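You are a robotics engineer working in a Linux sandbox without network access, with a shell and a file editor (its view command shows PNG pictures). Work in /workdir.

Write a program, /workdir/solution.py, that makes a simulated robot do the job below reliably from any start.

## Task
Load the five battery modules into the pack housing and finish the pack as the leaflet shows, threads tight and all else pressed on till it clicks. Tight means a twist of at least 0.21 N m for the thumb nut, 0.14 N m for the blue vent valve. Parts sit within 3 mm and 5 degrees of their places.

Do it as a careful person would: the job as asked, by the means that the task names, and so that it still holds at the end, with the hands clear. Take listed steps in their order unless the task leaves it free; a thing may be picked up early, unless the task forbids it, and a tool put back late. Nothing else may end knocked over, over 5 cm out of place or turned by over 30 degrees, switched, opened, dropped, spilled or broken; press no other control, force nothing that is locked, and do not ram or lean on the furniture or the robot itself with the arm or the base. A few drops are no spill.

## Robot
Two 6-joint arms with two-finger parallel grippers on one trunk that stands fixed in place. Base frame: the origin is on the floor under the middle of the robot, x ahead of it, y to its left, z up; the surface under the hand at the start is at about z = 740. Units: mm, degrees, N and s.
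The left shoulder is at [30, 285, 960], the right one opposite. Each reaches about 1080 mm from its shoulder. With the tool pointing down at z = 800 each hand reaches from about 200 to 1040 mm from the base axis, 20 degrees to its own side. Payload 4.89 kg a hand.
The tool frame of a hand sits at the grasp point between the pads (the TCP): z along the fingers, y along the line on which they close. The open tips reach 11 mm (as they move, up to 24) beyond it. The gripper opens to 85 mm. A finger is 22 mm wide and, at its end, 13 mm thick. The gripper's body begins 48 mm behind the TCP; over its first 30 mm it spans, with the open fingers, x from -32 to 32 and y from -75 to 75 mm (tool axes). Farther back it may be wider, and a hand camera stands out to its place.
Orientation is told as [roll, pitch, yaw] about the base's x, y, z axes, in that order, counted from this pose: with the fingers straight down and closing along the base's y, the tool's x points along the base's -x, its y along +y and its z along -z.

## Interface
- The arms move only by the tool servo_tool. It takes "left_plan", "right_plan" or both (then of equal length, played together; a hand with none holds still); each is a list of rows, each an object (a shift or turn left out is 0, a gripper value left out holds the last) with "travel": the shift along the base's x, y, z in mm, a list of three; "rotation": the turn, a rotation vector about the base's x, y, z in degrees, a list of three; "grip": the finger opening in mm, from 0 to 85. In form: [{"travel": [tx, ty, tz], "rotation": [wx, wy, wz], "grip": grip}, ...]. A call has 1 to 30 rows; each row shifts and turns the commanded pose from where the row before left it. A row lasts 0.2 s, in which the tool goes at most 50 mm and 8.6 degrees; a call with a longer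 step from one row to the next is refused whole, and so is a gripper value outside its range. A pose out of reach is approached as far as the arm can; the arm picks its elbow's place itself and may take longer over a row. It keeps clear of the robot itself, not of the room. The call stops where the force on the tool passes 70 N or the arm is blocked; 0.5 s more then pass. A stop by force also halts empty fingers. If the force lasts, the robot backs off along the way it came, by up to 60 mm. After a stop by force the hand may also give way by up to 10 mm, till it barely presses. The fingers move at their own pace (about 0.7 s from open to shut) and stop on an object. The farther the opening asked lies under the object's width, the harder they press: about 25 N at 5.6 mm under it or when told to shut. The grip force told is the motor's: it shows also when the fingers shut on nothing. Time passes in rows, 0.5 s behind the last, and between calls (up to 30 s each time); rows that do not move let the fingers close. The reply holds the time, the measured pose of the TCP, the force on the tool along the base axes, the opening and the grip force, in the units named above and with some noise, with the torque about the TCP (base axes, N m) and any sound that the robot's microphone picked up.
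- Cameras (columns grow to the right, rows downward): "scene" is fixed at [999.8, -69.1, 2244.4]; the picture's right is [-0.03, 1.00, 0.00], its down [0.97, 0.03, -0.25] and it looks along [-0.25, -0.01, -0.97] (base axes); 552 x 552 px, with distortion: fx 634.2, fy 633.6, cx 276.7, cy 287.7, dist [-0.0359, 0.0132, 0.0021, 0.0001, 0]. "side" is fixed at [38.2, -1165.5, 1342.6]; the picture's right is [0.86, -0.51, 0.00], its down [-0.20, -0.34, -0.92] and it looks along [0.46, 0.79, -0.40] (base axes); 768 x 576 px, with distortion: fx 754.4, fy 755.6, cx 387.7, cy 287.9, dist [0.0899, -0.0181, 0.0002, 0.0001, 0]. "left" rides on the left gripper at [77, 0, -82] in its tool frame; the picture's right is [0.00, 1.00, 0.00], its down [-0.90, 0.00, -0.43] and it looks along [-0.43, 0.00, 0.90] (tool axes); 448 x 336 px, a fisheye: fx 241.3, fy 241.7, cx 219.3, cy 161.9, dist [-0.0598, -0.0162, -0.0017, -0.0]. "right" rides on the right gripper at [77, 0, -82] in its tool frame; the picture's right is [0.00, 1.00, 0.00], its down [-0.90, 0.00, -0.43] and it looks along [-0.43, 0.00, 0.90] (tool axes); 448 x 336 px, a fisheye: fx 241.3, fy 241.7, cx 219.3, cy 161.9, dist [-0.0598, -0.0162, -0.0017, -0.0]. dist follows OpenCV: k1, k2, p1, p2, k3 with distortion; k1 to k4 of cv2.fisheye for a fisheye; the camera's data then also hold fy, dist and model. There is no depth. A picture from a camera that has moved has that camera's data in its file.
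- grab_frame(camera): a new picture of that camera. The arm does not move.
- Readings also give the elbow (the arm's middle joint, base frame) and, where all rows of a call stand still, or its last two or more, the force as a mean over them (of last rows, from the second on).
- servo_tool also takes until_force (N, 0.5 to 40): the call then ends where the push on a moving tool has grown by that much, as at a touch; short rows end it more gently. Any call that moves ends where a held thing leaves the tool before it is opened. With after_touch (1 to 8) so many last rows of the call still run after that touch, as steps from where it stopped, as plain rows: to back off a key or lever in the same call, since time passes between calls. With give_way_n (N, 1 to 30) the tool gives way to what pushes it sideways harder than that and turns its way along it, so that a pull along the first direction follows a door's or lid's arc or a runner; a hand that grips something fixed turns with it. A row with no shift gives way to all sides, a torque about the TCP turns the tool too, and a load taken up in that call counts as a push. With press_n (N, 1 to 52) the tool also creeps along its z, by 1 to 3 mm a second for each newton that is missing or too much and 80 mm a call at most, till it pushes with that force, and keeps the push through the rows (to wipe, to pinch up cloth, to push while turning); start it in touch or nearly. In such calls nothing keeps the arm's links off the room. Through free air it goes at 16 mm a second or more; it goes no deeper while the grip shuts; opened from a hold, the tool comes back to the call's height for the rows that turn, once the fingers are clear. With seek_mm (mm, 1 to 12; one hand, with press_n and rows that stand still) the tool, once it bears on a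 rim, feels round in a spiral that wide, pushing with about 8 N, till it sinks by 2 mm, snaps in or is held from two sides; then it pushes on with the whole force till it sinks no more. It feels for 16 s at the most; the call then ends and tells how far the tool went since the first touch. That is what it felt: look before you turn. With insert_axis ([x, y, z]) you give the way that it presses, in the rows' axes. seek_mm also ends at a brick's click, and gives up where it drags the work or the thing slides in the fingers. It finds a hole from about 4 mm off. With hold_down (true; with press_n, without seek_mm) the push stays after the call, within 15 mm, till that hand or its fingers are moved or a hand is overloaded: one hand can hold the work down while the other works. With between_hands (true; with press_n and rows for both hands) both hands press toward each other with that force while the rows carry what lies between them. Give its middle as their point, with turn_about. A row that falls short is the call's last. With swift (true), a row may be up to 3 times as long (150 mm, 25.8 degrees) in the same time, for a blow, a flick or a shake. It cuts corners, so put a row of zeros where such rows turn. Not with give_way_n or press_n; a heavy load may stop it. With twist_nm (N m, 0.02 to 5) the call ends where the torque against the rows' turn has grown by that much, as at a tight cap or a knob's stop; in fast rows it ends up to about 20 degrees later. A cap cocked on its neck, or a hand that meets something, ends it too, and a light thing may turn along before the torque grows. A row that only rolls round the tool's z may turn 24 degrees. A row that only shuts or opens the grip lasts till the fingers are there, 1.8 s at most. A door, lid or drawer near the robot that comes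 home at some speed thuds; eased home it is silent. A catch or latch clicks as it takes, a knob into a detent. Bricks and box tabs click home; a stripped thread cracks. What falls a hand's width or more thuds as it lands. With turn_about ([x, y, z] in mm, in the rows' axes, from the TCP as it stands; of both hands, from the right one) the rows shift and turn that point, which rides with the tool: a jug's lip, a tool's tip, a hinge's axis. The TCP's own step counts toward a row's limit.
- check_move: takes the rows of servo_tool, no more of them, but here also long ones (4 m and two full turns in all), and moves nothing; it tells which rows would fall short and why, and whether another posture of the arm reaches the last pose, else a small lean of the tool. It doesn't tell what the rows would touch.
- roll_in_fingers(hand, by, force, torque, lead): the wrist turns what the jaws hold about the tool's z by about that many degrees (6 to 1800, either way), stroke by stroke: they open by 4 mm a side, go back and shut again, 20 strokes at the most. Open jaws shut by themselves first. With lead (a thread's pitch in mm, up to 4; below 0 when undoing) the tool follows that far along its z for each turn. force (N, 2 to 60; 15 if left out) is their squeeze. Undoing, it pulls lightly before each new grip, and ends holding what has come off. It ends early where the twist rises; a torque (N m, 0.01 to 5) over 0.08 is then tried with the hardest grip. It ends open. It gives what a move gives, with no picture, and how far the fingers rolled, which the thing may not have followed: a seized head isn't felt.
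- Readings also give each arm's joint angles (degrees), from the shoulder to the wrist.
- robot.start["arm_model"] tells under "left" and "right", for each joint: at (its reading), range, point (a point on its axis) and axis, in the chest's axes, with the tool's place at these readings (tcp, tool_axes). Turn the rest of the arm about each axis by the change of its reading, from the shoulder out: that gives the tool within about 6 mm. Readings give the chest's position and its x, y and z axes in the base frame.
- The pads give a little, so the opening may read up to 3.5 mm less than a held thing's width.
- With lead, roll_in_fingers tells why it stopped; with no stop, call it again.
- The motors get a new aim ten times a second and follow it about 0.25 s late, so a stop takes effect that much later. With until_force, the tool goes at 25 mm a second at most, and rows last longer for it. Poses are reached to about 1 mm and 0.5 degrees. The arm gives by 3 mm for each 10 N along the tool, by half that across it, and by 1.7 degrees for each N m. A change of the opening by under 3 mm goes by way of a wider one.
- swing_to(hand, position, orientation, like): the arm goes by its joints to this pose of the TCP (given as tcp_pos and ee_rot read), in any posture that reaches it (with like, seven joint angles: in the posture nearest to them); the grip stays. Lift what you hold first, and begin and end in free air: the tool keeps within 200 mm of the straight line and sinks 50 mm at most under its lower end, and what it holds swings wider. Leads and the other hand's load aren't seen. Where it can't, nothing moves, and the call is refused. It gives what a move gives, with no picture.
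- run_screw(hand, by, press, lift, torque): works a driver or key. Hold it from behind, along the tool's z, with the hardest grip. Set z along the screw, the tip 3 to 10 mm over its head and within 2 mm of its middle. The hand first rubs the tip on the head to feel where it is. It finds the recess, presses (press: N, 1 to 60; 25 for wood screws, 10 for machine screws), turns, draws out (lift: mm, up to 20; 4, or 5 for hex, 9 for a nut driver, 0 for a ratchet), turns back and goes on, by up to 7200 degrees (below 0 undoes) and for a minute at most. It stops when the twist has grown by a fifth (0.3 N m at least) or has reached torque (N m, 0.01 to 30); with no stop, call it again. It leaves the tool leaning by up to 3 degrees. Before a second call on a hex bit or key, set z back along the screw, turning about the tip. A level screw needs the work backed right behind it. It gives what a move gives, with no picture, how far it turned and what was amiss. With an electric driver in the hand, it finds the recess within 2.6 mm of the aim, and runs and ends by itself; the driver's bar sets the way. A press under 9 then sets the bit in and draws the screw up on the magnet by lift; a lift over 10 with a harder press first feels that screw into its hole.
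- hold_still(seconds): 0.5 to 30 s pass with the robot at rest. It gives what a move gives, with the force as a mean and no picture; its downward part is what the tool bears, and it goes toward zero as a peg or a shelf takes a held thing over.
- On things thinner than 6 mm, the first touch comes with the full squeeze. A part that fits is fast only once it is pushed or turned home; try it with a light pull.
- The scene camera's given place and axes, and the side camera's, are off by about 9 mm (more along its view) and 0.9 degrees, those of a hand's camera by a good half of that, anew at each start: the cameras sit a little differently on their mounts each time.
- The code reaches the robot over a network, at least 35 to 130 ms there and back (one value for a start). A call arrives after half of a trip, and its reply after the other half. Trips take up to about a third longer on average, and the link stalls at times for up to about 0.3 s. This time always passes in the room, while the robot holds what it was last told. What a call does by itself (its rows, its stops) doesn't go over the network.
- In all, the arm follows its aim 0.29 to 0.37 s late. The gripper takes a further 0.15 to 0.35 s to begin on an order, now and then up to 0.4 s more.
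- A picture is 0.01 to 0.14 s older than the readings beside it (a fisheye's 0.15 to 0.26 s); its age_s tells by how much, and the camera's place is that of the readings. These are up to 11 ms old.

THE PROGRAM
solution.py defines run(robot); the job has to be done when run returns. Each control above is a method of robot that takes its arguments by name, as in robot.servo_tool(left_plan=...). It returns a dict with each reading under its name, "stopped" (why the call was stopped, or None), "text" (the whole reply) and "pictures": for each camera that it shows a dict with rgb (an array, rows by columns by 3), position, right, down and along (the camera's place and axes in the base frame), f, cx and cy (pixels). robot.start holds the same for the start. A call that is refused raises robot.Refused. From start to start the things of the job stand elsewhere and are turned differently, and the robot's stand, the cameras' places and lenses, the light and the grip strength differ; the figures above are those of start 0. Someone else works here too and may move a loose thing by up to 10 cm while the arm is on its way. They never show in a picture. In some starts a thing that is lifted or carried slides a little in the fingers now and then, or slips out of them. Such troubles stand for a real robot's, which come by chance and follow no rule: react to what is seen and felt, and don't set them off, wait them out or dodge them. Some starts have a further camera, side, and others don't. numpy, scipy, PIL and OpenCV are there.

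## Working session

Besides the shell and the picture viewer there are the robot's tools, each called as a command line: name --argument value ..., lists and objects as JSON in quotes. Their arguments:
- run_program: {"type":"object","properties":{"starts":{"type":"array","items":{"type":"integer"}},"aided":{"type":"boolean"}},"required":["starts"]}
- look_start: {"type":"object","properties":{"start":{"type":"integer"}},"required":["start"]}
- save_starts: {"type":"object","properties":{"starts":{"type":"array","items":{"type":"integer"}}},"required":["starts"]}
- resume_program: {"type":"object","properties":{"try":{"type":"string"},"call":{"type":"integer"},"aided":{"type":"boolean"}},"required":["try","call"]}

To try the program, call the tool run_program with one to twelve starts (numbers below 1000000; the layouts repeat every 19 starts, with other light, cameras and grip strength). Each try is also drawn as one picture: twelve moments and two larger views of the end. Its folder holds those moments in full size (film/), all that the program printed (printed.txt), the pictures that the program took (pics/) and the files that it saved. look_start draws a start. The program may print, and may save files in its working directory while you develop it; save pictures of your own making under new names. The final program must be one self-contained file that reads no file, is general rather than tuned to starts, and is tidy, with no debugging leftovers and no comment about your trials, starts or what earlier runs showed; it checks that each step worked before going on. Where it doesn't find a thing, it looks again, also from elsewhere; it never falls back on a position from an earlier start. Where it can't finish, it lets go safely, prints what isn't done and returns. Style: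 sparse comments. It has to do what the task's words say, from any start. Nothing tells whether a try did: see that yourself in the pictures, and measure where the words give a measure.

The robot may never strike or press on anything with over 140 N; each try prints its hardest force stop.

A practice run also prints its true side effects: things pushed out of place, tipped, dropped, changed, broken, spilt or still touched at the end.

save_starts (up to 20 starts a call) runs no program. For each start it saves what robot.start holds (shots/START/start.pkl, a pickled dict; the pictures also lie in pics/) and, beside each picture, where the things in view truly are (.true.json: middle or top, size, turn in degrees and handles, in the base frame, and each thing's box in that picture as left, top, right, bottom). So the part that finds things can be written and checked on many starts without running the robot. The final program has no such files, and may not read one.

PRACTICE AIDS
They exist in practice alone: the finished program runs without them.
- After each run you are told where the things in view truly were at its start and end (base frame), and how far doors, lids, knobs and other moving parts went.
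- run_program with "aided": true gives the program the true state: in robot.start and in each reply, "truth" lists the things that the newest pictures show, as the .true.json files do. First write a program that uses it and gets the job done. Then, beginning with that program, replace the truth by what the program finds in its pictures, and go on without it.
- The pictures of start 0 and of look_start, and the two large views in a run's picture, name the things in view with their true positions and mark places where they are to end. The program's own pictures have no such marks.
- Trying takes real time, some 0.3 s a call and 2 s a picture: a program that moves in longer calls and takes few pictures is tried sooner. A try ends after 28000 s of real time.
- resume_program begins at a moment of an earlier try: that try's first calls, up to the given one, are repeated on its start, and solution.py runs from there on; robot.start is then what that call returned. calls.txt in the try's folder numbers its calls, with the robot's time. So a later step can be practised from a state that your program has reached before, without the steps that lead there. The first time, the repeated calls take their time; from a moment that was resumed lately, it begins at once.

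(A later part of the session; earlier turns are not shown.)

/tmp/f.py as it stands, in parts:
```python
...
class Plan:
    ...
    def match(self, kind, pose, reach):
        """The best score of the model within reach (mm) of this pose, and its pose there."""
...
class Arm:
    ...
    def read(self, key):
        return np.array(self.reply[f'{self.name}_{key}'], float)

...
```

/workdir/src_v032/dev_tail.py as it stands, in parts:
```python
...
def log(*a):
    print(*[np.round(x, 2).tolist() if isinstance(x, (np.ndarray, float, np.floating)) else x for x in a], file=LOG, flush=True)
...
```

run_program --starts '[0,1,2,3,4,5,6,7,8,9,10,11]' --aided true

```text
start 0: the program ran to its end; ended at 2254 s after 1341 calls; force stops 0; side effects: none; picture: runs/033_start0/film.png
truly, at the start (base frame, mm): small battery module middle [608.0, 323.0, 766.0], turned 19.0 degrees; small battery module middle [941.0, 261.0, 766.0], turned 90.0 degrees; small battery module middle [714.0, 360.0, 766.0], turned -163.0 degrees; small battery module middle [529.0, -403.0, 766.0], turned 3.0 degrees; small battery module middle [681.0, -380.0, 766.0], turned -175.0 degrees; black clamp bar middle [757.0, -3.0, 757.0], turned -89.0 degrees; thumb nut middle [837.0, 191.0, 749.0], turned 87.0 degrees; thumb nut middle [864.0, -280.0, 749.0], turned 38.0 degrees; orange busbar link middle [595.0, -512.0, 750.0], turned 4.0 degrees; orange busbar link middle [774.0, -323.0, 750.0], turned 90.0 degrees; orange busbar link middle [942.0, -354.0, 750.0], turned 105.0 degrees; orange busbar link middle [883.0, -381.0, 750.0], turned 101.0 degrees; red pole cover middle [797.0, 241.0, 751.0], turned 113.0 degrees; black pole cover middle [608.0, -286.0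, 751.0], turned -19.0 degrees; yellow coolant cap middle [702.0, 257.0, 751.0], turned 168.0 degrees; yellow coolant cap middle [813.0, 50.0, 751.0], turned 19.0 degrees
truly, at the end (base frame, mm): small battery module middle [586.0, -30.0, 788.0], turned -90.0 degrees; small battery module middle [586.0, 114.0, 788.0], turned -90.0 degrees; small battery module middle [585.0, 42.0, 788.0], turned 90.0 degrees; small battery module middle [585.0, -174.0, 788.0], turned -90.0 degrees; small battery module middle [585.0, -102.0, 788.0], turned 90.0 degrees; black clamp bar middle [585.0, -30.0, 807.0], turned -90.0 degrees; thumb nut middle [553.0, -298.0, 755.0], turned 22.0 degrees; thumb nut middle [864.0, -280.0, 749.0], turned 38.0 degrees; orange busbar link middle [657.0, -118.0, 789.0], turned 90.0 degrees; orange busbar link middle [774.0, -323.0, 750.0], turned 90.0 degrees; orange busbar link middle [942.0, -354.0, 750.0], turned 105.0 degrees; orange busbar link middle [883.0, -381.0, 750.0], turned 101.0 degrees; red pole cover middle [550.0, 240.0, 751.0], turned 73.0 degrees; black pole cover middle [630.0, -174.0, 815.0], turned 0.0 degrees; yellow coolant cap middle [702.0, 257.0, 751.0], turned 168.0 degrees; yellow coolant cap middle [813.0, 50.0, 751.0], turned 19.0 degrees
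module rescued [767.0, 766.0, 766.0, 789.0, 789.0]
thumb nut rescued [755.0, 749.0]
red pole cover rescued [751.0]
service plug rescued []
black pole cover FAILED [815.0]
link table [789.0, 750.0, 750.0, 750.0]
controller FAILED []
real 3673 cpu 423

start 1: the program ran to its end; ended at 2385 s after 1361 calls; force stops 0; side effects: none; picture: runs/033_start1/film.png
truly, at the start (base frame, mm): small battery module middle [526.0, 408.0, 766.0], turned -8.0 degrees; small battery module middle [724.0, 404.0, 766.0], turned 8.0 degrees; small battery module middle [629.0, 379.0, 766.0], turned -3.0 degrees; small battery module middle [482.0, -289.0, 766.0], turned -20.0 degrees; small battery module middle [597.0, -278.0, 766.0], turned 8.0 degrees; black clamp bar middle [714.0, 80.0, 757.0], turned -88.0 degrees; thumb nut middle [776.0, 199.0, 749.0], turned 65.0 degrees; thumb nut middle [773.0, 144.0, 749.0], turned -174.0 degrees; orange busbar link middle [712.0, -202.0, 750.0], turned -175.0 degrees; orange busbar link middle [722.0, -290.0, 750.0], turned -114.0 degrees; orange busbar link middle [898.0, -252.0, 750.0], turned -3.0 degrees; orange busbar link middle [866.0, -170.0, 750.0], turned -10.0 degrees; red pole cover middle [777.0, 87.0, 751.0], turned -148.0 degrees; black pole cover middle [787.0, -36.0, 751.0], turned -112.0 degrees; yellow coolant cap middle [892.0, 346.0, 751.0], turned -78.0 degrees; yellow coolant cap middle [825.0, 400.0, 751.0], turned 177.0 degrees
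truly, at the end (base frame, mm): small battery module middle [535.0, -74.0, 788.0], turned -90.0 degrees; small battery module middle [535.0, 142.0, 788.0], turned 90.0 degrees; small battery module middle [534.0, 70.0, 788.0], turned -90.0 degrees; small battery module middle [535.0, 214.0, 788.0], turned -90.0 degrees; small battery module middle [535.0, -2.0, 788.0], turned 90.0 degrees; black clamp bar middle [536.0, 70.0, 807.0], turned -90.0 degrees; thumb nut middle [776.0, 199.0, 749.0], turned 65.0 degrees; thumb nut middle [530.0, -200.0, 749.0], turned 101.0 degrees; orange busbar link middle [712.0, -202.0, 750.0], turned -175.0 degrees; orange busbar link middle [722.0, -290.0, 750.0], turned -114.0 degrees; orange busbar link middle [898.0, -252.0, 750.0], turned -3.0 degrees; orange busbar link middle [866.0, -170.0, 750.0], turned -10.0 degrees; red pole cover middle [773.0, 82.0, 751.0], turned -135.0 degrees; black pole cover middle [566.0, -38.0, 808.0], turned -90.0 degrees; yellow coolant cap middle [892.0, 346.0, 751.0], turned -78.0 degrees; yellow coolant cap middle [711.0, -140.0, 751.0], turned -168.0 degrees
module rescued [789.0, 766.0, 766.0, 766.0, 789.0]
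vent valve rescued []
red pole cover rescued [751.0]
coolant cap rescued [751.0, 751.0]
thumb nut rescued [749.0, 749.0]
black pole cover FAILED [808.0]
controller rescued []
real 3803 cpu 392

start 2: the program ran to its end; ended at 888 s after 492 calls; force stops 0; side effects: none; picture: runs/033_start2/film.png
truly, at the start (base frame, mm): small battery module middle [479.0, 313.0, 766.0], turned -17.0 degrees; small battery module middle [614.0, 317.0, 766.0], turned -150.0 degrees; small battery module middle [723.0, 376.0, 766.0], turned -9.0 degrees; small battery module middle [503.0, -344.0, 766.0], turned -176.0 degrees; small battery module middle [598.0, -364.0, 766.0], turned 4.0 degrees; black clamp bar middle [710.0, -30.0, 757.0], turned -90.0 degrees; thumb nut middle [825.0, 37.0, 749.0], turned -119.0 degrees; thumb nut middle [900.0, 185.0, 749.0], turned 77.0 degrees; orange busbar link middle [722.0, -307.0, 750.0], turned -161.0 degrees; orange busbar link middle [444.0, -425.0, 750.0], turned -87.0 degrees; orange busbar link middle [723.0, -448.0, 750.0], turned 106.0 degrees; orange busbar link middle [783.0, -194.0, 750.0], turned 114.0 degrees; red pole cover middle [828.0, -101.0, 751.0], turned -35.0 degrees; black pole cover middle [766.0, 38.0, 751.0], turned 27.0 degrees; yellow coolant cap middle [848.0, 142.0, 751.0], turned -20.0 degrees; yellow coolant cap middle [836.0, 231.0, 751.0], turned 103.0 degrees
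truly, at the end (base frame, mm): small battery module middle [535.0, -30.0, 789.0], turned -90.0 degrees; small battery module middle [535.0, 42.0, 789.0], turned 90.0 degrees; small battery module middle [534.0, 109.0, 795.0], turned -90.0 degrees; small battery module middle [535.0, -174.0, 789.0], turned -90.0 degrees; small battery module middle [535.0, -102.0, 789.0], turned 90.0 degrees; black clamp bar middle [710.0, -30.0, 757.0], turned -90.0 degrees; thumb nut middle [825.0, 37.0, 749.0], turned -119.0 degrees; thumb nut middle [900.0, 185.0, 749.0], turned 77.0 degrees; orange busbar link middle [722.0, -307.0, 750.0], turned -161.0 degrees; orange busbar link middle [444.0, -425.0, 750.0], turned -87.0 degrees; orange busbar link middle [723.0, -448.0, 750.0], turned 106.0 degrees; orange busbar link middle [783.0, -194.0, 750.0], turned 114.0 degrees; red pole cover middle [828.0, -101.0, 751.0], turned -35.0 degrees; black pole cover middle [766.0, 38.0, 751.0], turned 27.0 degrees; yellow coolant cap middle [848.0, 142.0, 751.0], turned -20.0 degrees; yellow coolant cap middle [836.0, 231.0, 751.0], turned 103.0 degrees
module FAILED [789.0, 789.0, 795.0, 789.0, 789.0]
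GAVE UP the module failed too often
real 1663 cpu 259

start 3: the program ran to its end; ended at 2295 s after 1356 calls; force stops 0; side effects: none; picture: runs/033_start3/film.png
truly, at the start (base frame, mm): small battery module middle [511.0, 564.0, 766.0], turned -4.0 degrees; small battery module middle [642.0, 438.0, 766.0], turned -13.0 degrees; small battery module middle [808.0, 428.0, 766.0], turned 85.0 degrees; small battery module middle [499.0, -188.0, 766.0], turned -172.0 degrees; small battery module middle [587.0, -331.0, 766.0], turned -180.0 degrees; black clamp bar middle [760.0, 120.0, 757.0], turned -90.0 degrees; thumb nut middle [826.0, 138.0, 749.0], turned 39.0 degrees; thumb nut middle [873.0, -48.0, 749.0], turned 79.0 degrees; orange busbar link middle [785.0, -400.0, 750.0], turned -17.0 degrees; orange busbar link middle [626.0, -161.0, 750.0], turned 125.0 degrees; orange busbar link middle [870.0, -202.0, 750.0], turned -176.0 degrees; orange busbar link middle [812.0, 16.0, 750.0], turned -90.0 degrees; red pole cover middle [851.0, 368.0, 751.0], turned 178.0 degrees; black pole cover middle [841.0, -118.0, 751.0], turned 118.0 degrees; yellow coolant cap middle [882.0, 155.0, 751.0], turned 112.0 degrees; yellow coolant cap middle [701.0, 578.0, 751.0], turned -176.0 degrees
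truly, at the end (base frame, mm): small battery module middle [585.0, -25.0, 788.0], turned -90.0 degrees; small battery module middle [585.0, 264.0, 788.0], turned -90.0 degrees; small battery module middle [585.0, 192.0, 788.0], turned 90.0 degrees; small battery module middle [585.0, 48.0, 788.0], turned 90.0 degrees; small battery module middle [585.0, 119.0, 788.0], turned -90.0 degrees; black clamp bar middle [585.0, 119.0, 807.0], turned -90.0 degrees; thumb nut middle [826.0, 138.0, 749.0], turned 39.0 degrees; thumb nut middle [603.0, -177.0, 749.0], turned 176.0 degrees; orange busbar link middle [550.0, -199.0, 750.0], turned -89.0 degrees; orange busbar link middle [634.0, -160.0, 750.0], turned 116.0 degrees; orange busbar link middle [870.0, -202.0, 750.0], turned -176.0 degrees; orange busbar link middle [812.0, 16.0, 750.0], turned -90.0 degrees; red pole cover middle [589.0, 381.0, 751.0], turned 57.0 degrees; black pole cover middle [626.0, 84.0, 808.0], turned 87.0 degrees; yellow coolant cap middle [882.0, 155.0, 751.0], turned 112.0 degrees; yellow coolant cap middle [701.0, 578.0, 751.0], turned -176.0 degrees
module rescued [788.0, 766.0, 766.0, 788.0, 767.0]
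red pole cover rescued [751.0]
black pole cover FAILED [808.0]
vent valve FAILED []
controller rescued []
thumb nut table [749.0, 749.0]
link rescued [750.0, 750.0, 750.0, 750.0]
real 3738 cpu 445

start 4: the program ran to its end; ended at 1840 s after 1098 calls; force stops 0; side effects: none; picture: runs/033_start4/film.png
truly, at the start (base frame, mm): small battery module middle [523.0, 350.0, 766.0], turned 168.0 degrees; small battery module middle [624.0, 396.0, 766.0], turned -17.0 degrees; small battery module middle [743.0, 361.0, 766.0], turned 90.0 degrees; small battery module middle [569.0, -296.0, 766.0], turned 41.0 degrees; small battery module middle [635.0, -480.0, 766.0], turned 120.0 degrees; black clamp bar middle [758.0, 23.0, 757.0], turned -89.0 degrees; thumb nut middle [841.0, 226.0, 749.0], turned -148.0 degrees; thumb nut middle [872.0, 79.0, 749.0], turned 61.0 degrees; orange busbar link middle [828.0, -410.0, 750.0], turned -175.0 degrees; orange busbar link middle [694.0, -338.0, 750.0], turned 138.0 degrees; orange busbar link middle [808.0, -276.0, 750.0], turned 163.0 degrees; orange busbar link middle [839.0, -179.0, 750.0], turned -7.0 degrees; red pole cover middle [940.0, 211.0, 751.0], turned 142.0 degrees; black pole cover middle [855.0, -331.0, 751.0], turned 86.0 degrees; yellow coolant cap middle [756.0, 299.0, 751.0], turned -138.0 degrees; yellow coolant cap middle [856.0, 140.0, 751.0], turned 112.0 degrees
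truly, at the end (base frame, mm): small battery module middle [584.0, -124.0, 788.0], turned -90.0 degrees; small battery module middle [585.0, 92.0, 788.0], turned 90.0 degrees; small battery module middle [584.0, 165.0, 788.0], turned -90.0 degrees; small battery module middle [584.0, 20.0, 788.0], turned -90.0 degrees; small battery module middle [585.0, -52.0, 788.0], turned 90.0 degrees; black clamp bar middle [585.0, 19.0, 807.0], turned -90.0 degrees; thumb nut middle [585.0, -178.0, 829.0], turned -150.0 degrees; thumb nut middle [872.0, 79.0, 749.0], turned 61.0 degrees; orange busbar link middle [828.0, -410.0, 750.0], turned -175.0 degrees; orange busbar link middle [850.0, 20.0, 751.0], turned 150.0 degrees; orange busbar link middle [808.0, -276.0, 750.0], turned 163.0 degrees; orange busbar link middle [839.0, -179.0, 750.0], turned -7.0 degrees; red pole cover middle [572.0, 282.0, 751.0], turned -179.0 degrees; black pole cover middle [855.0, -331.0, 751.0], turned 86.0 degrees; yellow coolant cap middle [756.0, 299.0, 751.0], turned -138.0 degrees; yellow coolant cap middle [856.0, 140.0, 751.0], turned 112.0 degrees
module rescued [789.0, 766.0, 766.0, 766.0, 767.0]
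vent valve rescued []
service plug ERROR the service plug wasn't where it had been seen []
thumb nut FAILED [829.0, 749.0]
red pole cover rescued [751.0]
controller rescued []
link rescued [750.0, 751.0, 750.0, 750.0]
real 3118 cpu 346

start 5: the program ran to its end; ended at 2604 s after 1435 calls; force stops 0; side effects: none; picture: runs/033_start5/film.png
truly, at the start (base frame, mm): small battery module middle [524.0, 403.0, 766.0], turned -4.0 degrees; small battery module middle [628.0, 391.0, 766.0], turned -4.0 degrees; small battery module middle [718.0, 394.0, 766.0], turned -162.0 degrees; small battery module middle [543.0, -273.0, 766.0], turned 6.0 degrees; small battery module middle [620.0, -267.0, 766.0], turned 1.0 degrees; black clamp bar middle [765.0, 54.0, 757.0], turned -91.0 degrees; thumb nut middle [818.0, 323.0, 749.0], turned -150.0 degrees; thumb nut middle [828.0, 252.0, 749.0], turned 39.0 degrees; orange busbar link middle [853.0, -371.0, 750.0], turned -17.0 degrees; orange busbar link middle [759.0, -385.0, 750.0], turned -114.0 degrees; orange busbar link middle [820.0, -268.0, 750.0], turned -63.0 degrees; orange busbar link middle [844.0, 11.0, 750.0], turned -65.0 degrees; red pole cover middle [823.0, 124.0, 751.0], turned -91.0 degrees; black pole cover middle [745.0, -260.0, 751.0], turned 124.0 degrees; yellow coolant cap middle [487.0, 247.0, 751.0], turned 11.0 degrees; yellow coolant cap middle [767.0, 494.0, 751.0], turned -163.0 degrees
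truly, at the end (base frame, mm): small battery module middle [585.0, -74.0, 788.0], turned -90.0 degrees; small battery module middle [584.0, -1.0, 788.0], turned 90.0 degrees; small battery module middle [585.0, 70.0, 788.0], turned -90.0 degrees; small battery module middle [585.0, 142.0, 788.0], turned 90.0 degrees; small battery module middle [585.0, 215.0, 788.0], turned -90.0 degrees; black clamp bar middle [585.0, 71.0, 807.0], turned -90.0 degrees; thumb nut middle [590.0, -200.0, 749.0], turned 150.0 degrees; thumb nut middle [828.0, 252.0, 749.0], turned 39.0 degrees; orange busbar link middle [853.0, -371.0, 750.0], turned -17.0 degrees; orange busbar link middle [759.0, -385.0, 750.0], turned -114.0 degrees; orange busbar link middle [820.0, -268.0, 750.0], turned -63.0 degrees; orange busbar link middle [549.0, -45.0, 831.0], turned -91.0 degrees; red pole cover middle [658.0, 196.0, 797.0], turned -118.0 degrees; black pole cover middle [616.0, -21.0, 813.0], turned -114.0 degrees; yellow coolant cap middle [487.0, 247.0, 751.0], turned 11.0 degrees; yellow coolant cap middle [767.0, 494.0, 751.0], turned -163.0 degrees
module rescued [788.0, 788.0, 767.0, 766.0, 766.0]
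service plug FAILED []
controller rescued []
red pole cover FAILED [797.0]
link table [750.0, 750.0, 750.0, 831.0]
black pole cover FAILED [813.0]
thumb nut rescued [749.0, 749.0]
real 4227 cpu 575

start 6: the program ran to its end; ended at 2183 s after 1295 calls; force stops 0; side effects: none; picture: runs/033_start6/film.png
truly, at the start (base frame, mm): small battery module middle [436.0, 275.0, 766.0], turned 88.0 degrees; small battery module middle [461.0, 416.0, 766.0], turned 160.0 degrees; small battery module middle [600.0, 359.0, 766.0], turned 178.0 degrees; small battery module middle [512.0, -386.0, 766.0], turned 86.0 degrees; small battery module middle [535.0, -298.0, 766.0], turned 79.0 degrees; black clamp bar middle [670.0, 12.0, 757.0], turned -91.0 degrees; thumb nut middle [699.0, 299.0, 749.0], turned 40.0 degrees; thumb nut middle [751.0, -14.0, 749.0], turned -57.0 degrees; orange busbar link middle [815.0, -399.0, 750.0], turned 51.0 degrees; orange busbar link middle [692.0, -445.0, 750.0], turned 43.0 degrees; orange busbar link middle [827.0, -281.0, 750.0], turned 42.0 degrees; orange busbar link middle [744.0, -192.0, 750.0], turned -88.0 degrees; red pole cover middle [741.0, 74.0, 751.0], turned 168.0 degrees; black pole cover middle [763.0, -95.0, 751.0], turned 9.0 degrees; yellow coolant cap middle [768.0, 348.0, 751.0], turned -63.0 degrees; yellow coolant cap middle [725.0, 143.0, 751.0], turned -19.0 degrees
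truly, at the end (base frame, mm): small battery module middle [485.0, 164.0, 788.0], turned -90.0 degrees; small battery module middle [484.0, -51.0, 788.0], turned 90.0 degrees; small battery module middle [485.0, 92.0, 788.0], turned 90.0 degrees; small battery module middle [484.0, 21.0, 788.0], turned -90.0 degrees; small battery module middle [485.0, -124.0, 788.0], turned -90.0 degrees; black clamp bar middle [485.0, 20.0, 807.0], turned -90.0 degrees; thumb nut middle [699.0, 299.0, 749.0], turned 40.0 degrees; thumb nut middle [490.0, -262.0, 749.0], turned -120.0 degrees; orange busbar link middle [815.0, -399.0, 750.0], turned 51.0 degrees; orange busbar link middle [559.0, -48.0, 793.0], turned 92.0 degrees; orange busbar link middle [827.0, -281.0, 750.0], turned 42.0 degrees; orange busbar link middle [744.0, -192.0, 750.0], turned -88.0 degrees; red pole cover middle [588.0, -56.0, 789.0], turned 77.0 degrees; black pole cover middle [690.0, -160.0, 751.0], turned 167.0 degrees; yellow coolant cap middle [768.0, 348.0, 751.0], turned -63.0 degrees; yellow coolant cap middle [588.0, -82.0, 790.0], turned 78.0 degrees
module rescued [766.0, 789.0, 766.0, 767.0, 789.0]
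coolant cap FAILED [751.0, 790.0]
vent valve rescued []
black pole cover rescued [751.0]
thumb nut rescued [749.0, 749.0]
red pole cover FAILED [790.0]
link FAILED [750.0, 793.0, 750.0, 750.0]
real 3759 cpu 446

start 7: the program ran to its end; ended at 886 s after 476 calls; force stops 0; side effects: none; picture: runs/033_start7/film.png
truly, at the start (base frame, mm): small battery module middle [517.0, 350.0, 766.0], turned -13.0 degrees; small battery module middle [623.0, 328.0, 766.0], turned 7.0 degrees; small battery module middle [812.0, 505.0, 766.0], turned 23.0 degrees; small battery module middle [699.0, -398.0, 766.0], turned 87.0 degrees; small battery module middle [878.0, -286.0, 766.0], turned -83.0 degrees; black clamp bar middle [770.0, -18.0, 757.0], turned -95.0 degrees; thumb nut middle [810.0, 292.0, 749.0], turned 172.0 degrees; thumb nut middle [860.0, 120.0, 749.0], turned -129.0 degrees; orange busbar link middle [608.0, -295.0, 750.0], turned 135.0 degrees; orange busbar link middle [820.0, -450.0, 750.0], turned -84.0 degrees; orange busbar link middle [569.0, -403.0, 750.0], turned -87.0 degrees; orange busbar link middle [885.0, -35.0, 750.0], turned -106.0 degrees; red pole cover middle [750.0, 301.0, 751.0], turned 150.0 degrees; black pole cover middle [696.0, 279.0, 751.0], turned 19.0 degrees; yellow coolant cap middle [877.0, 353.0, 751.0], turned -98.0 degrees; yellow coolant cap middle [861.0, 264.0, 751.0], turned 146.0 degrees
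truly, at the end (base frame, mm): small battery module middle [517.0, 350.0, 766.0], turned -14.0 degrees; small battery module middle [610.0, 380.0, 767.0], turned -150.0 degrees; small battery module middle [812.0, 505.0, 766.0], turned 23.0 degrees; small battery module middle [585.0, -57.0, 795.0], turned 90.0 degrees; small battery module middle [585.0, -124.0, 789.0], turned -90.0 degrees; black clamp bar middle [770.0, -18.0, 757.0], turned -95.0 degrees; thumb nut middle [810.0, 292.0, 749.0], turned 172.0 degrees; thumb nut middle [860.0, 120.0, 749.0], turned -129.0 degrees; orange busbar link middle [608.0, -295.0, 750.0], turned 135.0 degrees; orange busbar link middle [820.0, -450.0, 750.0], turned -84.0 degrees; orange busbar link middle [569.0, -403.0, 750.0], turned -87.0 degrees; orange busbar link middle [885.0, -35.0, 750.0], turned -106.0 degrees; red pole cover middle [750.0, 301.0, 751.0], turned 150.0 degrees; black pole cover middle [697.0, 279.0, 751.0], turned 19.0 degrees; yellow coolant cap middle [877.0, 353.0, 751.0], turned -98.0 degrees; yellow coolant cap middle [861.0, 264.0, 751.0], turned 146.0 degrees
module FAILED [766.0, 766.0, 766.0, 795.0, 789.0]
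GAVE UP the module failed too often
real 1682 cpu 284

start 8: the program ran to its end; ended at 1923 s after 1110 calls; force stops 0; side effects: none; picture: runs/033_start8/film.png
truly, at the start (base frame, mm): small battery module middle [645.0, 407.0, 766.0], turned -175.0 degrees; small battery module middle [634.0, 231.0, 766.0], turned 29.0 degrees; small battery module middle [745.0, 215.0, 766.0], turned -176.0 degrees; small battery module middle [583.0, -434.0, 766.0], turned -2.0 degrees; small battery module middle [698.0, -399.0, 766.0], turned -65.0 degrees; black clamp bar middle [808.0, -77.0, 757.0], turned -92.0 degrees; thumb nut middle [862.0, 99.0, 749.0], turned -147.0 degrees; thumb nut middle [1032.0, -264.0, 749.0], turned 112.0 degrees; orange busbar link middle [950.0, -301.0, 750.0], turned -134.0 degrees; orange busbar link middle [846.0, -472.0, 750.0], turned 154.0 degrees; orange busbar link middle [978.0, -519.0, 750.0], turned 75.0 degrees; orange busbar link middle [699.0, -617.0, 750.0], turned 166.0 degrees; red pole cover middle [887.0, 219.0, 751.0], turned -11.0 degrees; black pole cover middle [819.0, -381.0, 751.0], turned 96.0 degrees; yellow coolant cap middle [882.0, 157.0, 751.0], turned 165.0 degrees; yellow coolant cap middle [869.0, 326.0, 751.0], turned 124.0 degrees
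truly, at the end (base frame, mm): small battery module middle [635.0, -224.0, 788.0], turned -90.0 degrees; small battery module middle [635.0, -151.0, 788.0], turned 90.0 degrees; small battery module middle [635.0, -80.0, 788.0], turned -90.0 degrees; small battery module middle [635.0, -8.0, 788.0], turned 90.0 degrees; small battery module middle [636.0, 64.0, 788.0], turned -90.0 degrees; black clamp bar middle [635.0, -80.0, 807.0], turned -90.0 degrees; thumb nut middle [603.0, -44.0, 813.0], turned -51.0 degrees; thumb nut middle [1032.0, -264.0, 749.0], turned 112.0 degrees; orange busbar link middle [950.0, -301.0, 750.0], turned -134.0 degrees; orange busbar link middle [846.0, -472.0, 750.0], turned 154.0 degrees; orange busbar link middle [978.0, -519.0, 750.0], turned 75.0 degrees; orange busbar link middle [698.0, -615.0, 751.0], turned 166.0 degrees; red pole cover middle [590.0, 64.0, 815.0], turned 4.0 degrees; black pole cover middle [819.0, -381.0, 751.0], turned 96.0 degrees; yellow coolant cap middle [882.0, 157.0, 751.0], turned 165.0 degrees; yellow coolant cap middle [869.0, 326.0, 751.0], turned 124.0 degrees
module rescued [788.0, 766.0, 767.0, 767.0, 766.0]
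vent valve FAILED []
service plug ERROR there is no clear way []
red pole cover FAILED [815.0]
link ERROR stopped in row 1 (right hand): the held thing left the tool; the commanded pose is now the measured one [750.0, 750.0, 750.0, 751.0]
controller rescued []
thumb nut table [813.0, 749.0]
real 3136 cpu 393

start 9: the program ran to its end; ended at 1919 s after 1172 calls; force stops 0; side effects: none; picture: runs/033_start9/film.png
truly, at the start (base frame, mm): small battery module middle [485.0, 263.0, 766.0], turned -152.0 degrees; small battery module middle [576.0, 299.0, 766.0], turned 0.0 degrees; small battery module middle [659.0, 330.0, 766.0], turned -165.0 degrees; small battery module middle [474.0, -371.0, 766.0], turned 1.0 degrees; small battery module middle [548.0, -366.0, 766.0], turned -1.0 degrees; black clamp bar middle [712.0, -20.0, 757.0], turned -89.0 degrees; thumb nut middle [752.0, 269.0, 749.0], turned 167.0 degrees; thumb nut middle [779.0, -38.0, 749.0], turned 155.0 degrees; orange busbar link middle [433.0, -203.0, 750.0], turned 101.0 degrees; orange busbar link middle [603.0, -492.0, 750.0], turned 21.0 degrees; orange busbar link middle [796.0, -306.0, 750.0], turned 86.0 degrees; orange busbar link middle [632.0, -338.0, 750.0], turned -51.0 degrees; red pole cover middle [678.0, 449.0, 751.0], turned 68.0 degrees; black pole cover middle [783.0, -182.0, 751.0], turned 168.0 degrees; yellow coolant cap middle [801.0, 201.0, 751.0], turned -50.0 degrees; yellow coolant cap middle [775.0, 19.0, 751.0], turned 61.0 degrees
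truly, at the end (base frame, mm): small battery module middle [535.0, -174.0, 788.0], turned -90.0 degrees; small battery module middle [535.0, -102.0, 788.0], turned 90.0 degrees; small battery module middle [536.0, -31.0, 788.0], turned -90.0 degrees; small battery module middle [535.0, 114.0, 788.0], turned -90.0 degrees; small battery module middle [536.0, 42.0, 788.0], turned 90.0 degrees; black clamp bar middle [535.0, -30.0, 807.0], turned -90.0 degrees; thumb nut middle [752.0, 269.0, 749.0], turned 167.0 degrees; thumb nut middle [780.0, -38.0, 749.0], turned 153.0 degrees; orange busbar link middle [433.0, -203.0, 750.0], turned 101.0 degrees; orange busbar link middle [603.0, -492.0, 750.0], turned 21.0 degrees; orange busbar link middle [796.0, -306.0, 750.0], turned 86.0 degrees; orange busbar link middle [510.0, -320.0, 750.0], turned -120.0 degrees; red pole cover middle [559.0, -138.0, 808.0], turned -180.0 degrees; black pole cover middle [608.0, -171.0, 789.0], turned -3.0 degrees; yellow coolant cap middle [801.0, 201.0, 751.0], turned -50.0 degrees; yellow coolant cap middle [710.0, -200.0, 751.0], turned 88.0 degrees
module rescued [789.0, 789.0, 789.0, 766.0, 767.0]
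black pole cover FAILED [789.0]
coolant cap rescued [751.0, 751.0]
controller FAILED []
red pole cover FAILED [808.0]
link rescued [750.0, 750.0, 750.0, 750.0]
vent valve table []
real 3228 cpu 369

start 10: the program ran to its end; ended at 2193 s after 1274 calls; force stops 0; side effects: none; picture: runs/033_start10/film.png
truly, at the start (base frame, mm): small battery module middle [428.0, 329.0, 766.0], turned -29.0 degrees; small battery module middle [522.0, 322.0, 766.0], turned 1.0 degrees; small battery module middle [633.0, 352.0, 766.0], turned 180.0 degrees; small battery module middle [451.0, -413.0, 766.0], turned -120.0 degrees; small battery module middle [779.0, -417.0, 766.0], turned -32.0 degrees; black clamp bar middle [666.0, -49.0, 757.0], turned -88.0 degrees; thumb nut middle [741.0, 216.0, 749.0], turned 41.0 degrees; thumb nut middle [783.0, -288.0, 749.0], turned -155.0 degrees; orange busbar link middle [544.0, -425.0, 750.0], turned 91.0 degrees; orange busbar link middle [639.0, -343.0, 750.0], turned -4.0 degrees; orange busbar link middle [724.0, -547.0, 750.0], turned 9.0 degrees; orange busbar link middle [719.0, -230.0, 750.0], turned -95.0 degrees; red pole cover middle [726.0, -140.0, 751.0], turned -91.0 degrees; black pole cover middle [765.0, -69.0, 751.0], turned -8.0 degrees; yellow coolant cap middle [840.0, 263.0, 751.0], turned -122.0 degrees; yellow coolant cap middle [456.0, 216.0, 751.0], turned -140.0 degrees
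truly, at the end (base frame, mm): small battery module middle [485.0, -174.0, 788.0], turned -90.0 degrees; small battery module middle [485.0, 114.0, 788.0], turned -90.0 degrees; small battery module middle [486.0, -30.0, 788.0], turned -90.0 degrees; small battery module middle [486.0, -102.0, 788.0], turned 90.0 degrees; small battery module middle [485.0, 43.0, 788.0], turned 90.0 degrees; black clamp bar middle [485.0, -30.0, 807.0], turned -90.0 degrees; thumb nut middle [741.0, 216.0, 749.0], turned 41.0 degrees; thumb nut middle [753.0, 101.0, 755.0], turned 41.0 degrees; orange busbar link middle [544.0, -425.0, 750.0], turned 91.0 degrees; orange busbar link middle [589.0, -292.0, 750.0], turned -5.0 degrees; orange busbar link middle [724.0, -547.0, 750.0], turned 9.0 degrees; orange busbar link middle [719.0, -230.0, 750.0], turned -95.0 degrees; red pole cover middle [726.0, -140.0, 751.0], turned -91.0 degrees; black pole cover middle [521.0, -152.0, 813.0], turned -161.0 degrees; yellow coolant cap middle [670.0, -220.0, 751.0], turned -130.0 degrees; yellow coolant cap middle [456.0, 216.0, 751.0], turned -140.0 degrees
module rescued [789.0, 766.0, 766.0, 788.0, 766.0]
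coolant cap rescued [751.0, 751.0]
vent valve rescued []
service plug table []
black pole cover FAILED [813.0]
thumb nut rescued [749.0, 755.0]
link ERROR the link wasn't where it had been seen [750.0, 750.0, 750.0, 750.0]
real 3386 cpu 337

start 11: the program ran to its end; ended at 2247 s after 1252 calls; force stops 0; side effects: none; picture: runs/033_start11/film.png
truly, at the start (base frame, mm): small battery module middle [433.0, 366.0, 766.0], turned 177.0 degrees; small battery module middle [519.0, 410.0, 766.0], turned 173.0 degrees; small battery module middle [600.0, 394.0, 766.0], turned -3.0 degrees; small battery module middle [553.0, -352.0, 766.0], turned -9.0 degrees; small battery module middle [664.0, -317.0, 766.0], turned -91.0 degrees; black clamp bar middle [660.0, 20.0, 757.0], turned -90.0 degrees; thumb nut middle [717.0, 69.0, 749.0], turned -89.0 degrees; thumb nut middle [781.0, -103.0, 749.0], turned -61.0 degrees; orange busbar link middle [451.0, -317.0, 750.0], turned 44.0 degrees; orange busbar link middle [756.0, -486.0, 750.0], turned -160.0 degrees; orange busbar link middle [694.0, -399.0, 750.0], turned 155.0 degrees; orange busbar link middle [772.0, -286.0, 750.0], turned 93.0 degrees; red pole cover middle [713.0, 193.0, 751.0], turned 115.0 degrees; black pole cover middle [739.0, -47.0, 751.0], turned -133.0 degrees; yellow coolant cap middle [771.0, 16.0, 751.0], turned -172.0 degrees; yellow coolant cap middle [773.0, 281.0, 751.0], turned -137.0 degrees
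truly, at the end (base frame, mm): small battery module middle [485.0, -125.0, 789.0], turned -90.0 degrees; small battery module middle [485.0, 20.0, 789.0], turned -90.0 degrees; small battery module middle [485.0, 92.0, 789.0], turned 90.0 degrees; small battery module middle [705.0, -105.0, 780.0], turned 0.0 degrees; small battery module middle [484.0, -51.0, 788.0], turned 90.0 degrees; black clamp bar middle [659.0, 20.0, 757.0], turned -90.0 degrees; thumb nut middle [717.0, 69.0, 749.0], turned -89.0 degrees; thumb nut middle [781.0, -103.0, 749.0], turned -61.0 degrees; orange busbar link middle [451.0, -317.0, 750.0], turned 44.0 degrees; orange busbar link middle [756.0, -486.0, 750.0], turned -160.0 degrees; orange busbar link middle [694.0, -399.0, 750.0], turned 155.0 degrees; orange busbar link middle [772.0, -286.0, 750.0], turned 93.0 degrees; red pole cover middle [713.0, 193.0, 751.0], turned 115.0 degrees; black pole cover middle [756.0, -46.0, 751.0], turned -128.0 degrees; yellow coolant cap middle [771.0, 16.0, 751.0], turned -172.0 degrees; yellow coolant cap middle [773.0, 281.0, 751.0], turned -137.0 degrees
module table [789.0, 766.0, 766.0, 780.0, 788.0]
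GAVE UP the module failed too often
real 3760 cpu 510
```

```bash
cd /workdir; cat > dev/t43.py <<'EOF'
import sys,glob,re
run=sys.argv[1]; only=sys.argv[2:]
for d in sorted(glob.glob(f'/workdir/runs/{run}_*'),key=lambda d:int(d.split('start')[1])):
    L=open(d+'/log.txt').read().split('\n'); a=None; v=0
    for i,l in enumerate(L):
        if l.startswith('TOSSED'): a=i
        if l.startswith('RESULT') and a is not None:
            name=re.match(r'RESULT (.*?) (rescued|FAILED|table|ERROR)',l)
            seg=L[a:i]
            if name[2]=='rescued' and not any(x.startswith('TROUBLE') for x in seg):
                print(d[-7:],name[1],'ok',[re.sub(r'.*\] (0\.\d+) (-?\d+) .*',r'\1/\2',x) for x in seg if x.startswith('LODGED')])
            elif name[1]!='black pole cover':
                print(d[-7:],l[7:100]); n=0
                for x in seg:
                    if ' view ' in x: v=int(x.split()[2])
                    if x.startswith(('LUMPS','LODGED','TROUBLE','GRIP','INSPECT')):
                        n+=1
                        if n<=7: print('      v%d'%v,re.sub(r'\.0\b|np.float64','',x)[:130])
            a=None
EOF
python dev/t43.py 033
```

```text
_start0 module ok ['0.62/0']
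_start0 thumb nut ok ['0.53/90']
_start0 red pole cover ok ['0.84/0']
_start0 service plug ok ['0.58/0']
_start0 link table [([657.0, -118.0, 789.0], 90.0, 88), ([774.0, -323.0, 750.0], 90.0, 0), ([942.0, -
      v281 LUMPS [(3669, [71, -89, 57]), (743, [99, 35, 45]), (79, [45, -0, 70]), (78, [45, 144, 70])]
      v287 LUMPS [(2531, [73, -88, 51]), (866, [99, 40, 47]), (63, [-46, -72, 69]), (44, [46, 0, 70])]
      v287 LODGED link [658.33, -118.29, 790.42] 0.45 90 [658.89, -117.47, 776.89, -6.43, -0.45, 89.69]
      v293 LUMPS [(2682, [73, -87, 51]), (509, [99, 35, 47]), (53, [-45, -72, 70]), (46, [-45, 71, 71])]
      v293 LODGED link [684.01, 4.85, 786.4] 0.22 90 [687.13, 10.7, 775.23, -18.05, 1.47, -89.9]
      v299 LUMPS [(2828, [74, -91, 51]), (553, [99, 35, 46]), (58, [46, 144, 70]), (55, [-45, -72, 70])]
      v299 LODGED link [630.72, -29.68, 809.35] 0.18 90 [644.26, -19.77, 788.64, 17.77, 5.19, -8.75]
_start0 controller FAILED []
      v320 LUMPS [(672, [71, 100, 64]), (3, [90, 123, 24]), (2, [84, 74, 36]), (1, [63, 93, 90])]
      v326 LUMPS [(457, [82, 109, 72]), (58, [91, 118, 31]), (1, [69, 57, 66]), (1, [78, 114, 24])]
      v326 LODGED controller [667.07, 78.94, 811.89] 0.4 180 [668.4, 86.47, 782.95, 13.83, 0.98, -0.33]
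      v344 TROUBLE no controller was found
_start1 module ok ['0.66/90']
_start1 vent valve ok ['0.99/0']
_start1 red pole cover ok ['0.53/0']
_start1 coolant cap ok ['0.91/0']
_start1 thumb nut ok ['0.84/0']
_start1 controller rescued []
      v313 LUMPS [(2424, [88, 133, 55]), (2, [78, 123, 107]), (1, [78, 132, 93]), (1, [117, 165, 69])]
      v319 LUMPS [(843, [89, 134, 58]), (25, [108, 162, 29]), (2, [106, 141, 27]), (1, [99, 135, 102])]
      v319 LODGED controller [624.55, 204.32, 798.39] 0.69 180 [627.51, 205.66, 774.05, 0.34, 14.39, -0.41]
      v319 TROUBLE the fingers met something over the controller
      v325 LUMPS [(2613, [88, 132, 55]), (1, [114, 123, 78]), (1, [117, 117, 24])]
      v331 LUMPS [(917, [90, 135, 60]), (1, [90, 171, 45]), (1, [93, 120, 87]), (1, [108, 159, 24])]
      v331 LODGED controller [625.49, 204.99, 799.88] 0.53 90 [627.36, 205.56, 780.63, 0.54, 17.27, -0.24]
_start2 module FAILED [([535.0, -30.0, 789.0], -90.0, 0), ([535.0, 42.0, 789.0], 90.0, 0), ([534.0, 1
      v49 LUMPS [(178, [-54, 159, 62]), (5, [-51, 146, 88]), (2, [-56, 171, 30]), (2, [-52, 144, 93])]
      v55 LUMPS [(1245, [-52, 140, 58]), (1, [-54, 138, 93]), (1, [-48, 138, 90]), (1, [-36, 126, 51])]
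      v55 LODGED module [482.75, 109.96, 798.39] 0.65 0 [534.34, 116.51, 768.7, -16.28, 0.52, -179.76]
      v55 TROUBLE there is no way to grip the module
      v61 LUMPS [(207, [-55, 159, 61]), (9, [-63, 135, 39]), (3, [-54, 174, 24]), (3, [-45, 136, 79])]
      v67 LUMPS [(1188, [-53, 140, 58]), (8, [-36, 136, 30]), (1, [-48, 138, 93]), (1, [-45, 138, 87])]
      v67 LODGED module [482.24, 110.07, 798.37] 0.65 0 [534.79, 116.57, 768.39, -16.33, 0.8, -179.69]
_start3 module ok ['0.65/0']
_start3 red pole cover ok ['0.53/0']
_start3 vent valve FAILED []
      v217 INSPECT vent valve 0.35 [731.7, 38.26] 6 (180, (0.8), [737.4, 36, 739.9, 0, 0, 0])
      v217 TROUBLE there is no way to grip the vent valve
      v223 LUMPS [(97, [130, -85, 52])]
      v229 LUMPS []
      v236 INSPECT vent valve 0.35 [731.75, 37.84] 6 (180, (0.77), [737.4, 36.1, 739.9, 0, 0, 0])
      v236 TROUBLE there is no way to grip the vent valve
      v242 LUMPS [(68, [131, -83, 47]), (3, [126, -85, 71]), (1, [129, -75, 57])]
_start3 controller rescued []
      v270 LUMPS [(7238, [107, 96, 66])]
      v276 LUMPS [(4895, [104, 96, 64])]
      v276 LODGED controller [689.25, 215.94, 804.08] 0.62 90 [691.45, 218.97, 785.38, 13.58, -0.71, -7.8]
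      v276 TROUBLE the fingers met something over the controller
      v282 LUMPS [(7278, [107, 96, 66])]
      v288 LUMPS [(4833, [104, 96, 64]), (1, [111, 87, 24]), (1, [117, 84, 45])]
      v288 LODGED controller [689.18, 216.08, 804.15] 0.63 90 [691.29, 218.97, 785.05, 13.38, -0.72, -7.68]
_start3 thumb nut table [([826.0, 138.0, 749.0], 39.0, 0), ([603.0, -177.0, 749.0], 176.0, 180)]
      v316 INSPECT thumb nut 0.35 [600.31, -175.11] 6 (180, (0.7), [603.1, -176.9, 739.9, 0, 0, 0])
      v322 INSPECT thumb nut 0.77 [825.54, 138.42] 6 (0, (0.89), [825.7, 138.4, 739.9, 0, 0, 0])
_start3 link ok ['0.69/0']
_start4 module ok ['0.61/0']
_start4 vent valve ok ['0.93/0']
_start4 thumb nut FAILED [([585.0, -178.0, 829.0], -150.0, 0), ([872.0, 79.0, 749.0], 61.0, 0)]
      v133 LUMPS [(1192, [0, -201, 88])]
      v139 LUMPS [(1012, [-0, -198, 88]), (13, [-48, -220, 28]), (11, [-71, -221, 26]), (9, [120, -220, 27])]
      v139 LODGED thumb nut [585.15, -177.57, 827.66] 0.85 0 [585.28, -177.62, 819.56, 0.53, -0.71, -1.05]
      v140 GRIP thumb nut 0 False [0.09, 0, -31.24, 0, -0.15, 0] seen [0.33, 0.22, 0.43, 0, 0.74, -0] 0.82 1.21
      v140 TROUBLE stopped in row 1 (left hand): the held thing left the tool; the commanded pose is now the measured one
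      v153 LUMPS [(1257, [0, -201, 86])]
      v159 LUMPS [(1011, [0, -198, 87]), (11, [-69, -221, 28]), (7, [120, -220, 28]), (5, [100, -222, 25])]
_start4 red pole cover ok ['0.56/0']
_start4 controller ok ['0.7/0']
_start4 link ok ['0.53/90']
_start5 module ok ['0.63/0']
_start5 service plug FAILED []
      v142 LUMPS [(3880, [-38, -77, 75]), (273, [86, 37, 48]), (134, [111, 32, 46]), (44, [45, 144, 71])]
      v148 LUMPS [(3624, [-39, -75, 72]), (2091, [99, 36, 49]), (82, [-45, 74, 68]), (56, [46, 0, 69])]
      v148 LODGED service plug [545.75, -4.98, 811.67] 0.49 71 [553.51, -1.08, 804.55, 0.47, -32.33, -0.08]
      v154 LUMPS [(585, [-28, -67, 92]), (408, [100, 34, 47]), (109, [-46, 72, 68]), (59, [44, 146, 66])]
      v154 LODGED service plug [684.64, 104.63, 787.25] 0.41 71 [667.89, 107.44, 781.96, -0.72, -51.6, -179.82]
      v160 LUMPS [(432, [99, 35, 48]), (99, [-46, 72, 66]), (38, [45, 0, 69]), (37, [45, 144, 71])]
      v160 LODGED service plug [683.81, 104.85, 787.58] 0.44 111 [685.1, 104.88, 764.01, 0.03, 29.5, 179.64]
_start5 controller ok ['0.64/-90']
_start5 red pole cover FAILED [([658.0, 196.0, 797.0], -118.0, 78)]
      v215 LUMPS [(794, [73, 125, 56]), (12, [57, 107, 97]), (1, [69, 126, 30]), (1, [72, 129, 27])]
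      v221 LUMPS [(750, [73, 126, 55]), (18, [38, 73, 62]), (5, [36, -76, 59]), (2, [39, 66, 62])]
      v221 LODGED red pole cover [657.5, 196.42, 795.15] 0.47 0 [657.06, 197.39, 785.42, 2.53, -3.52, 2.23]
      v239 TROUBLE no red pole cover was found
_start5 link table [([853.0, -371.0, 750.0], -17.0, 0), ([759.0, -385.0, 750.0], -114.0, 0), ([820.0,
      v254 LUMPS [(7947, [-36, -102, 73]), (210, [112, 33, 45]), (71, [88, 18, 47]), (56, [86, 53, 49])]
      v260 LUMPS [(6519, [-37, -97, 74]), (979, [100, 39, 46]), (47, [78, 16, 88]), (41, [46, 1, 68])]
      v260 LODGED link [548.42, -27.17, 814.27] 0.29 0 [546.69, -33.2, 813.8, 11.8, 8.39, 94.47]
      v266 LUMPS [(432, [-31, -58, 90]), (419, [99, 35, 47]), (46, [45, 145, 68]), (35, [45, 0, 69])]
      v266 LODGED link [683.46, 105.58, 787.29] 0.22 90 [692.98, 116.16, 776.67, 7.73, -14.93, -97.35]
      v272 LUMPS [(1131, [-38, -65, 88]), (412, [100, 35, 47]), (50, [45, 145, 69]), (47, [-45, 72, 70])]
      v272 LODGED link [685.02, 105.39, 787.48] 0.21 0 [687.24, 116.53, 773.21, 4.69, 17.58, 77.66]
_start5 thumb nut ok ['0.77/0']
_start6 module ok ['0.64/0']
_start6 coolant cap FAILED [([768.0, 348.0, 751.0], -63.0, 0), ([565.0, -67.0, 790.0], 46.0, 90)]
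      v93 LUMPS [(931, [80, -88, 51])]
      v99 LUMPS [(826, [80, -87, 49])]
      v99 LODGED coolant cap [565.06, -66.36, 789.32] 0.53 90 [565.47, -66.08, 776.89, 3.06, 0.43, -44.6]
      v99 TROUBLE the fingers met something over the coolant cap
      v105 LUMPS [(942, [80, -88, 52])]
      v111 LUMPS [(768, [80, -87, 50])]
      v111 LODGED coolant cap [565.26, -66.49, 789.82] 0.51 90 [566.55, -66.93, 776.5, -2.37, 3.51, 135.7]
_start6 vent valve rescued []
      v138 LUMPS [(509, [72, 20, 53])]
      v144 LUMPS [(706, [73, 21, 51])]
      v144 LODGED vent valve [557.47, 40.79, 791.48] 0.74 90 [558.13, 43.67, 778.21, -10.9, -1.63, 179.4]
      v144 TROUBLE the fingers met something over the vent valve
      v150 LUMPS [(516, [72, 20, 54])]
      v156 LUMPS [(649, [72, 20, 52])]
      v156 LODGED vent valve [557.38, 40.61, 791.88] 0.66 90 [558.52, 40.82, 777.54, -0.29, -0.73, -178.87]
_start6 thumb nut ok ['0.79/0']
_start6 red pole cover FAILED [([572.0, -49.0, 790.0], 54.0, 90)]
      v246 LUMPS [(706, [86, -70, 52])]
      v252 LUMPS [(677, [87, -70, 50]), (10, [36, -72, 56]), (3, [36, 74, 59]), (3, [96, 57, 39])]
      v252 LODGED red pole cover [571.73, -49.51, 790.03] 0.42 0 [572.11, -52.89, 778.51, -10.44, -0.38, -1.14]
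      v270 TROUBLE no red pole cover was found
_start6 link FAILED [([815.0, -399.0, 750.0], 51.0, 0), ([559.0, -48.0, 793.0], 92.0, 140), ([827.0, 
      v285 LUMPS [(4559, [75, -68, 55]), (226, [94, 39, 46]), (93, [110, 19, 45]), (4, [109, -90, 51])]
      v291 LUMPS [(3725, [76, -68, 51]), (527, [101, 38, 47]), (33, [-45, 72, 70]), (25, [45, -144, 70])]
      v291 LODGED link [560.63, -47.6, 790.66] 0.55 0 [559.67, -49.9, 774.25, 6.37, 2.49, 91.4]
      v291 TROUBLE there is no way to grip the link
      v297 LUMPS [(4510, [75, -68, 56]), (125, [104, 18, 47]), (79, [86, 49, 46]), (62, [110, 52, 50])]
      v303 LUMPS [(3448, [76, -69, 51]), (543, [102, 41, 46]), (33, [-46, 72, 70]), (23, [44, 1, 71])]
      v303 LODGED link [560.6, -48.34, 790.59] 0.54 180 [564.91, -47.7, 781.79, -31.2, -0.08, 92.01]
_start7 module FAILED [([517.0, 350.0, 766.0], -13.0, 0), ([623.0, 328.0, 766.0], 7.0, 0), ([812.0, 5
      v43 LUMPS [(1115, [51, -80, 63]), (24, [-82, 226, 99]), (6, [35, -84, 89]), (2, [33, -81, 98])]
      v49 LUMPS [(1116, [52, -77, 59]), (34, [-41, 8, 53]), (19, [-54, -14, 38]), (4, [-42, 21, 38])]
      v49 LODGED module [637.1, -56.65, 799.62] 0.64 0 [584.27, -49.33, 766.93, 16.09, 1, -0.31]
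      v49 TROUBLE there is no way to grip the module
      v55 LUMPS [(1090, [51, -80, 65]), (27, [-81, 225, 98]), (1, [-84, 219, 108])]
      v61 LUMPS [(1049, [52, -77, 59]), (14, [-54, -9, 38]), (12, [-50, -13, 43]), (9, [42, -57, 53])]
      v61 LODGED module [637.31, -56.9, 799.09] 0.56 0 [584.69, -49.15, 767.23, 16.62, 0.69, -0.25]
_start8 module rescued [([635.0, -224.0, 788.0], -90.0, 0), ([634.0, 231.0, 766.0], 29.0, 0), ([770.0
      v63 LUMPS [(1300, [51, -70, 66]), (4, [55, -42, 32]), (2, [33, -82, 105]), (2, [36, -83, 102])]
      v69 LUMPS [(1131, [52, -69, 59]), (32, [-42, 9, 53]), (31, [-54, 170, 28]), (30, [-56, 3, 35])]
      v69 LODGED module [687.47, -148.43, 799.6] 0.54 0 [634.17, -140.55, 768.68, 20.47, 1.11, -0.41]
      v69 TROUBLE the fingers met something over the module
      v75 LUMPS [(1346, [51, -71, 66]), (2, [30, -80, 111]), (2, [54, -42, 32]), (2, [66, -59, 36])]
      v81 LUMPS [(1062, [52, -68, 59]), (174, [-52, 6, 41]), (41, [38, -90, 38]), (5, [60, -88, 31])]
      v81 LODGED module [686.93, -147.51, 799.24] 0.7 0 [634.04, -140.48, 769.02, 21.37, 1.08, -0.67]
_start8 vent valve FAILED []
      v153 LUMPS [(619, [30, 15, 75]), (1, [27, 18, 108])]
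      v159 LUMPS [(902, [29, 15, 71])]
      v159 LODGED vent valve [664.51, -64.75, 811.48] 0.79 180 [664.54, -64.8, 802.86, 0.14, 0.26, -0.18]
      v160 GRIP vent valve 180 False [10.62, 0, -27.02, 0, -47.96, 0] seen [0.44, -0.01, 1.95, 0.01, -0.68, -0] 0.85 0.5
      v160 TROUBLE there is no clear way
      v160 TROUBLE there is no clear way
      v160 TROUBLE there is no clear way
_start8 red pole cover FAILED [([590.0, 64.0, 815.0], 4.0, 0)]
      v175 LUMPS [(214, [-38, 145, 77]), (1, [-36, 162, 54])]
      v181 LUMPS [(252, [-40, 144, 77]), (2, [-36, 2, 63]), (1, [-57, 144, 84]), (1, [-36, -6, 57])]
      v181 LODGED red pole cover [595.48, 64.5, 817.37] 0.41 0 [584.4, 61.34, 805.48, -6.29, 16.2, 3.66]
      v199 TROUBLE no red pole cover was found
_start8 controller ok ['0.62/-90']
_start8 thumb nut table [([603.0, -44.0, 813.0], -51.0, 76), ([1032.0, -264.0, 749.0], 112.0, 0)]
      v247 INSPECT thumb nut 0.35 [1005.32, -190.51] 6 None
      v253 LUMPS [(570, [-31, 35, 75])]
      v259 LUMPS [(628, [-30, 36, 70])]
      v259 LODGED thumb nut [604.92, -44.23, 809.99] 0.44 90 [606.01, -44.97, 798.18, -3.75, -11.4, 10.32]
      v265 INSPECT thumb nut 0.46 [1030.87, -265.56] 6 (0, (0.93), [1032.2, -264.5, 740.2, 0, 0, 0])
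_start9 module ok ['0.67/0']
_start9 coolant cap ok ['0.94/0']
_start9 controller FAILED []
      v184 LUMPS [(4754, [71, -37, 67]), (1, [87, -75, 72])]
      v190 LUMPS [(2776, [69, -37, 68]), (14, [94, -14, 29]), (2, [76, -75, 57]), (2, [102, -9, 50])]
      v190 LODGED controller [604.15, -66.9, 808.47] 0.45 180 [617.8, -72.23, 777.48, 10.87, 18.29, 171.82]
      v208 TROUBLE no controller was found
_start9 red pole cover FAILED [([559.0, -138.0, 808.0], -180.0, 50)]
      v223 LUMPS [(1114, [23, -107, 70]), (27, [39, -118, 33])]
      v229 LUMPS [(881, [25, -107, 66]), (4, [39, -72, 67]), (3, [36, -71, 58]), (2, [42, -75, 76])]
      v229 LODGED red pole cover [559.55, -136.62, 805.92] 0.56 0 [558.97, -132.62, 797.51, 28.97, 2.18, -3.61]
      v229 TROUBLE the fingers met something over the red pole cover
      v235 LUMPS [(1081, [23, -106, 71]), (2, [39, -117, 26]), (2, [39, -114, 32]), (1, [42, -120, 33])]
      v241 LUMPS [(887, [25, -107, 65]), (3, [39, -71, 67]), (2, [36, -69, 56]), (1, [36, -72, 60])]
      v241 LODGED red pole cover [559.54, -137.07, 804.92] 0.42 0 [558.18, -136.25, 794.23, 13.2, 3.67, -2.76]
_start9 link ok ['0.79/0']
_start9 vent valve table []
      v296 INSPECT vent valve 0.35 [735.04, -49.92] 6 (180, (0.87), [733.1, -49.8, 740.4, 0, 0, 0])
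start10 module ok ['0.76/90']
start10 coolant cap ok ['0.93/0']
start10 vent valve ok ['0.76/90']
start10 service plug table []
      v146 INSPECT service plug 0.35 [737.46, 29.92] 6 (111, (0.88), [742.1, 24.3, 740.1, 0, 0, 123.4])
start10 thumb nut ok ['0.65/90']
start11 module table [([485.0, -125.0, 789.0], -90.0, 0), ([519.0, 410.0, 766.0], 173.0, 0), ([600.0,
      v43 INSPECT module 0.35 [638.33, -97.69] 6 None
      v49 LUMPS []
      v55 INSPECT module 0.82 [519.58, 408.81] 6 (0, (0.89), [519.2, 409.9, 740.1, 0, 0, 83.1])
```

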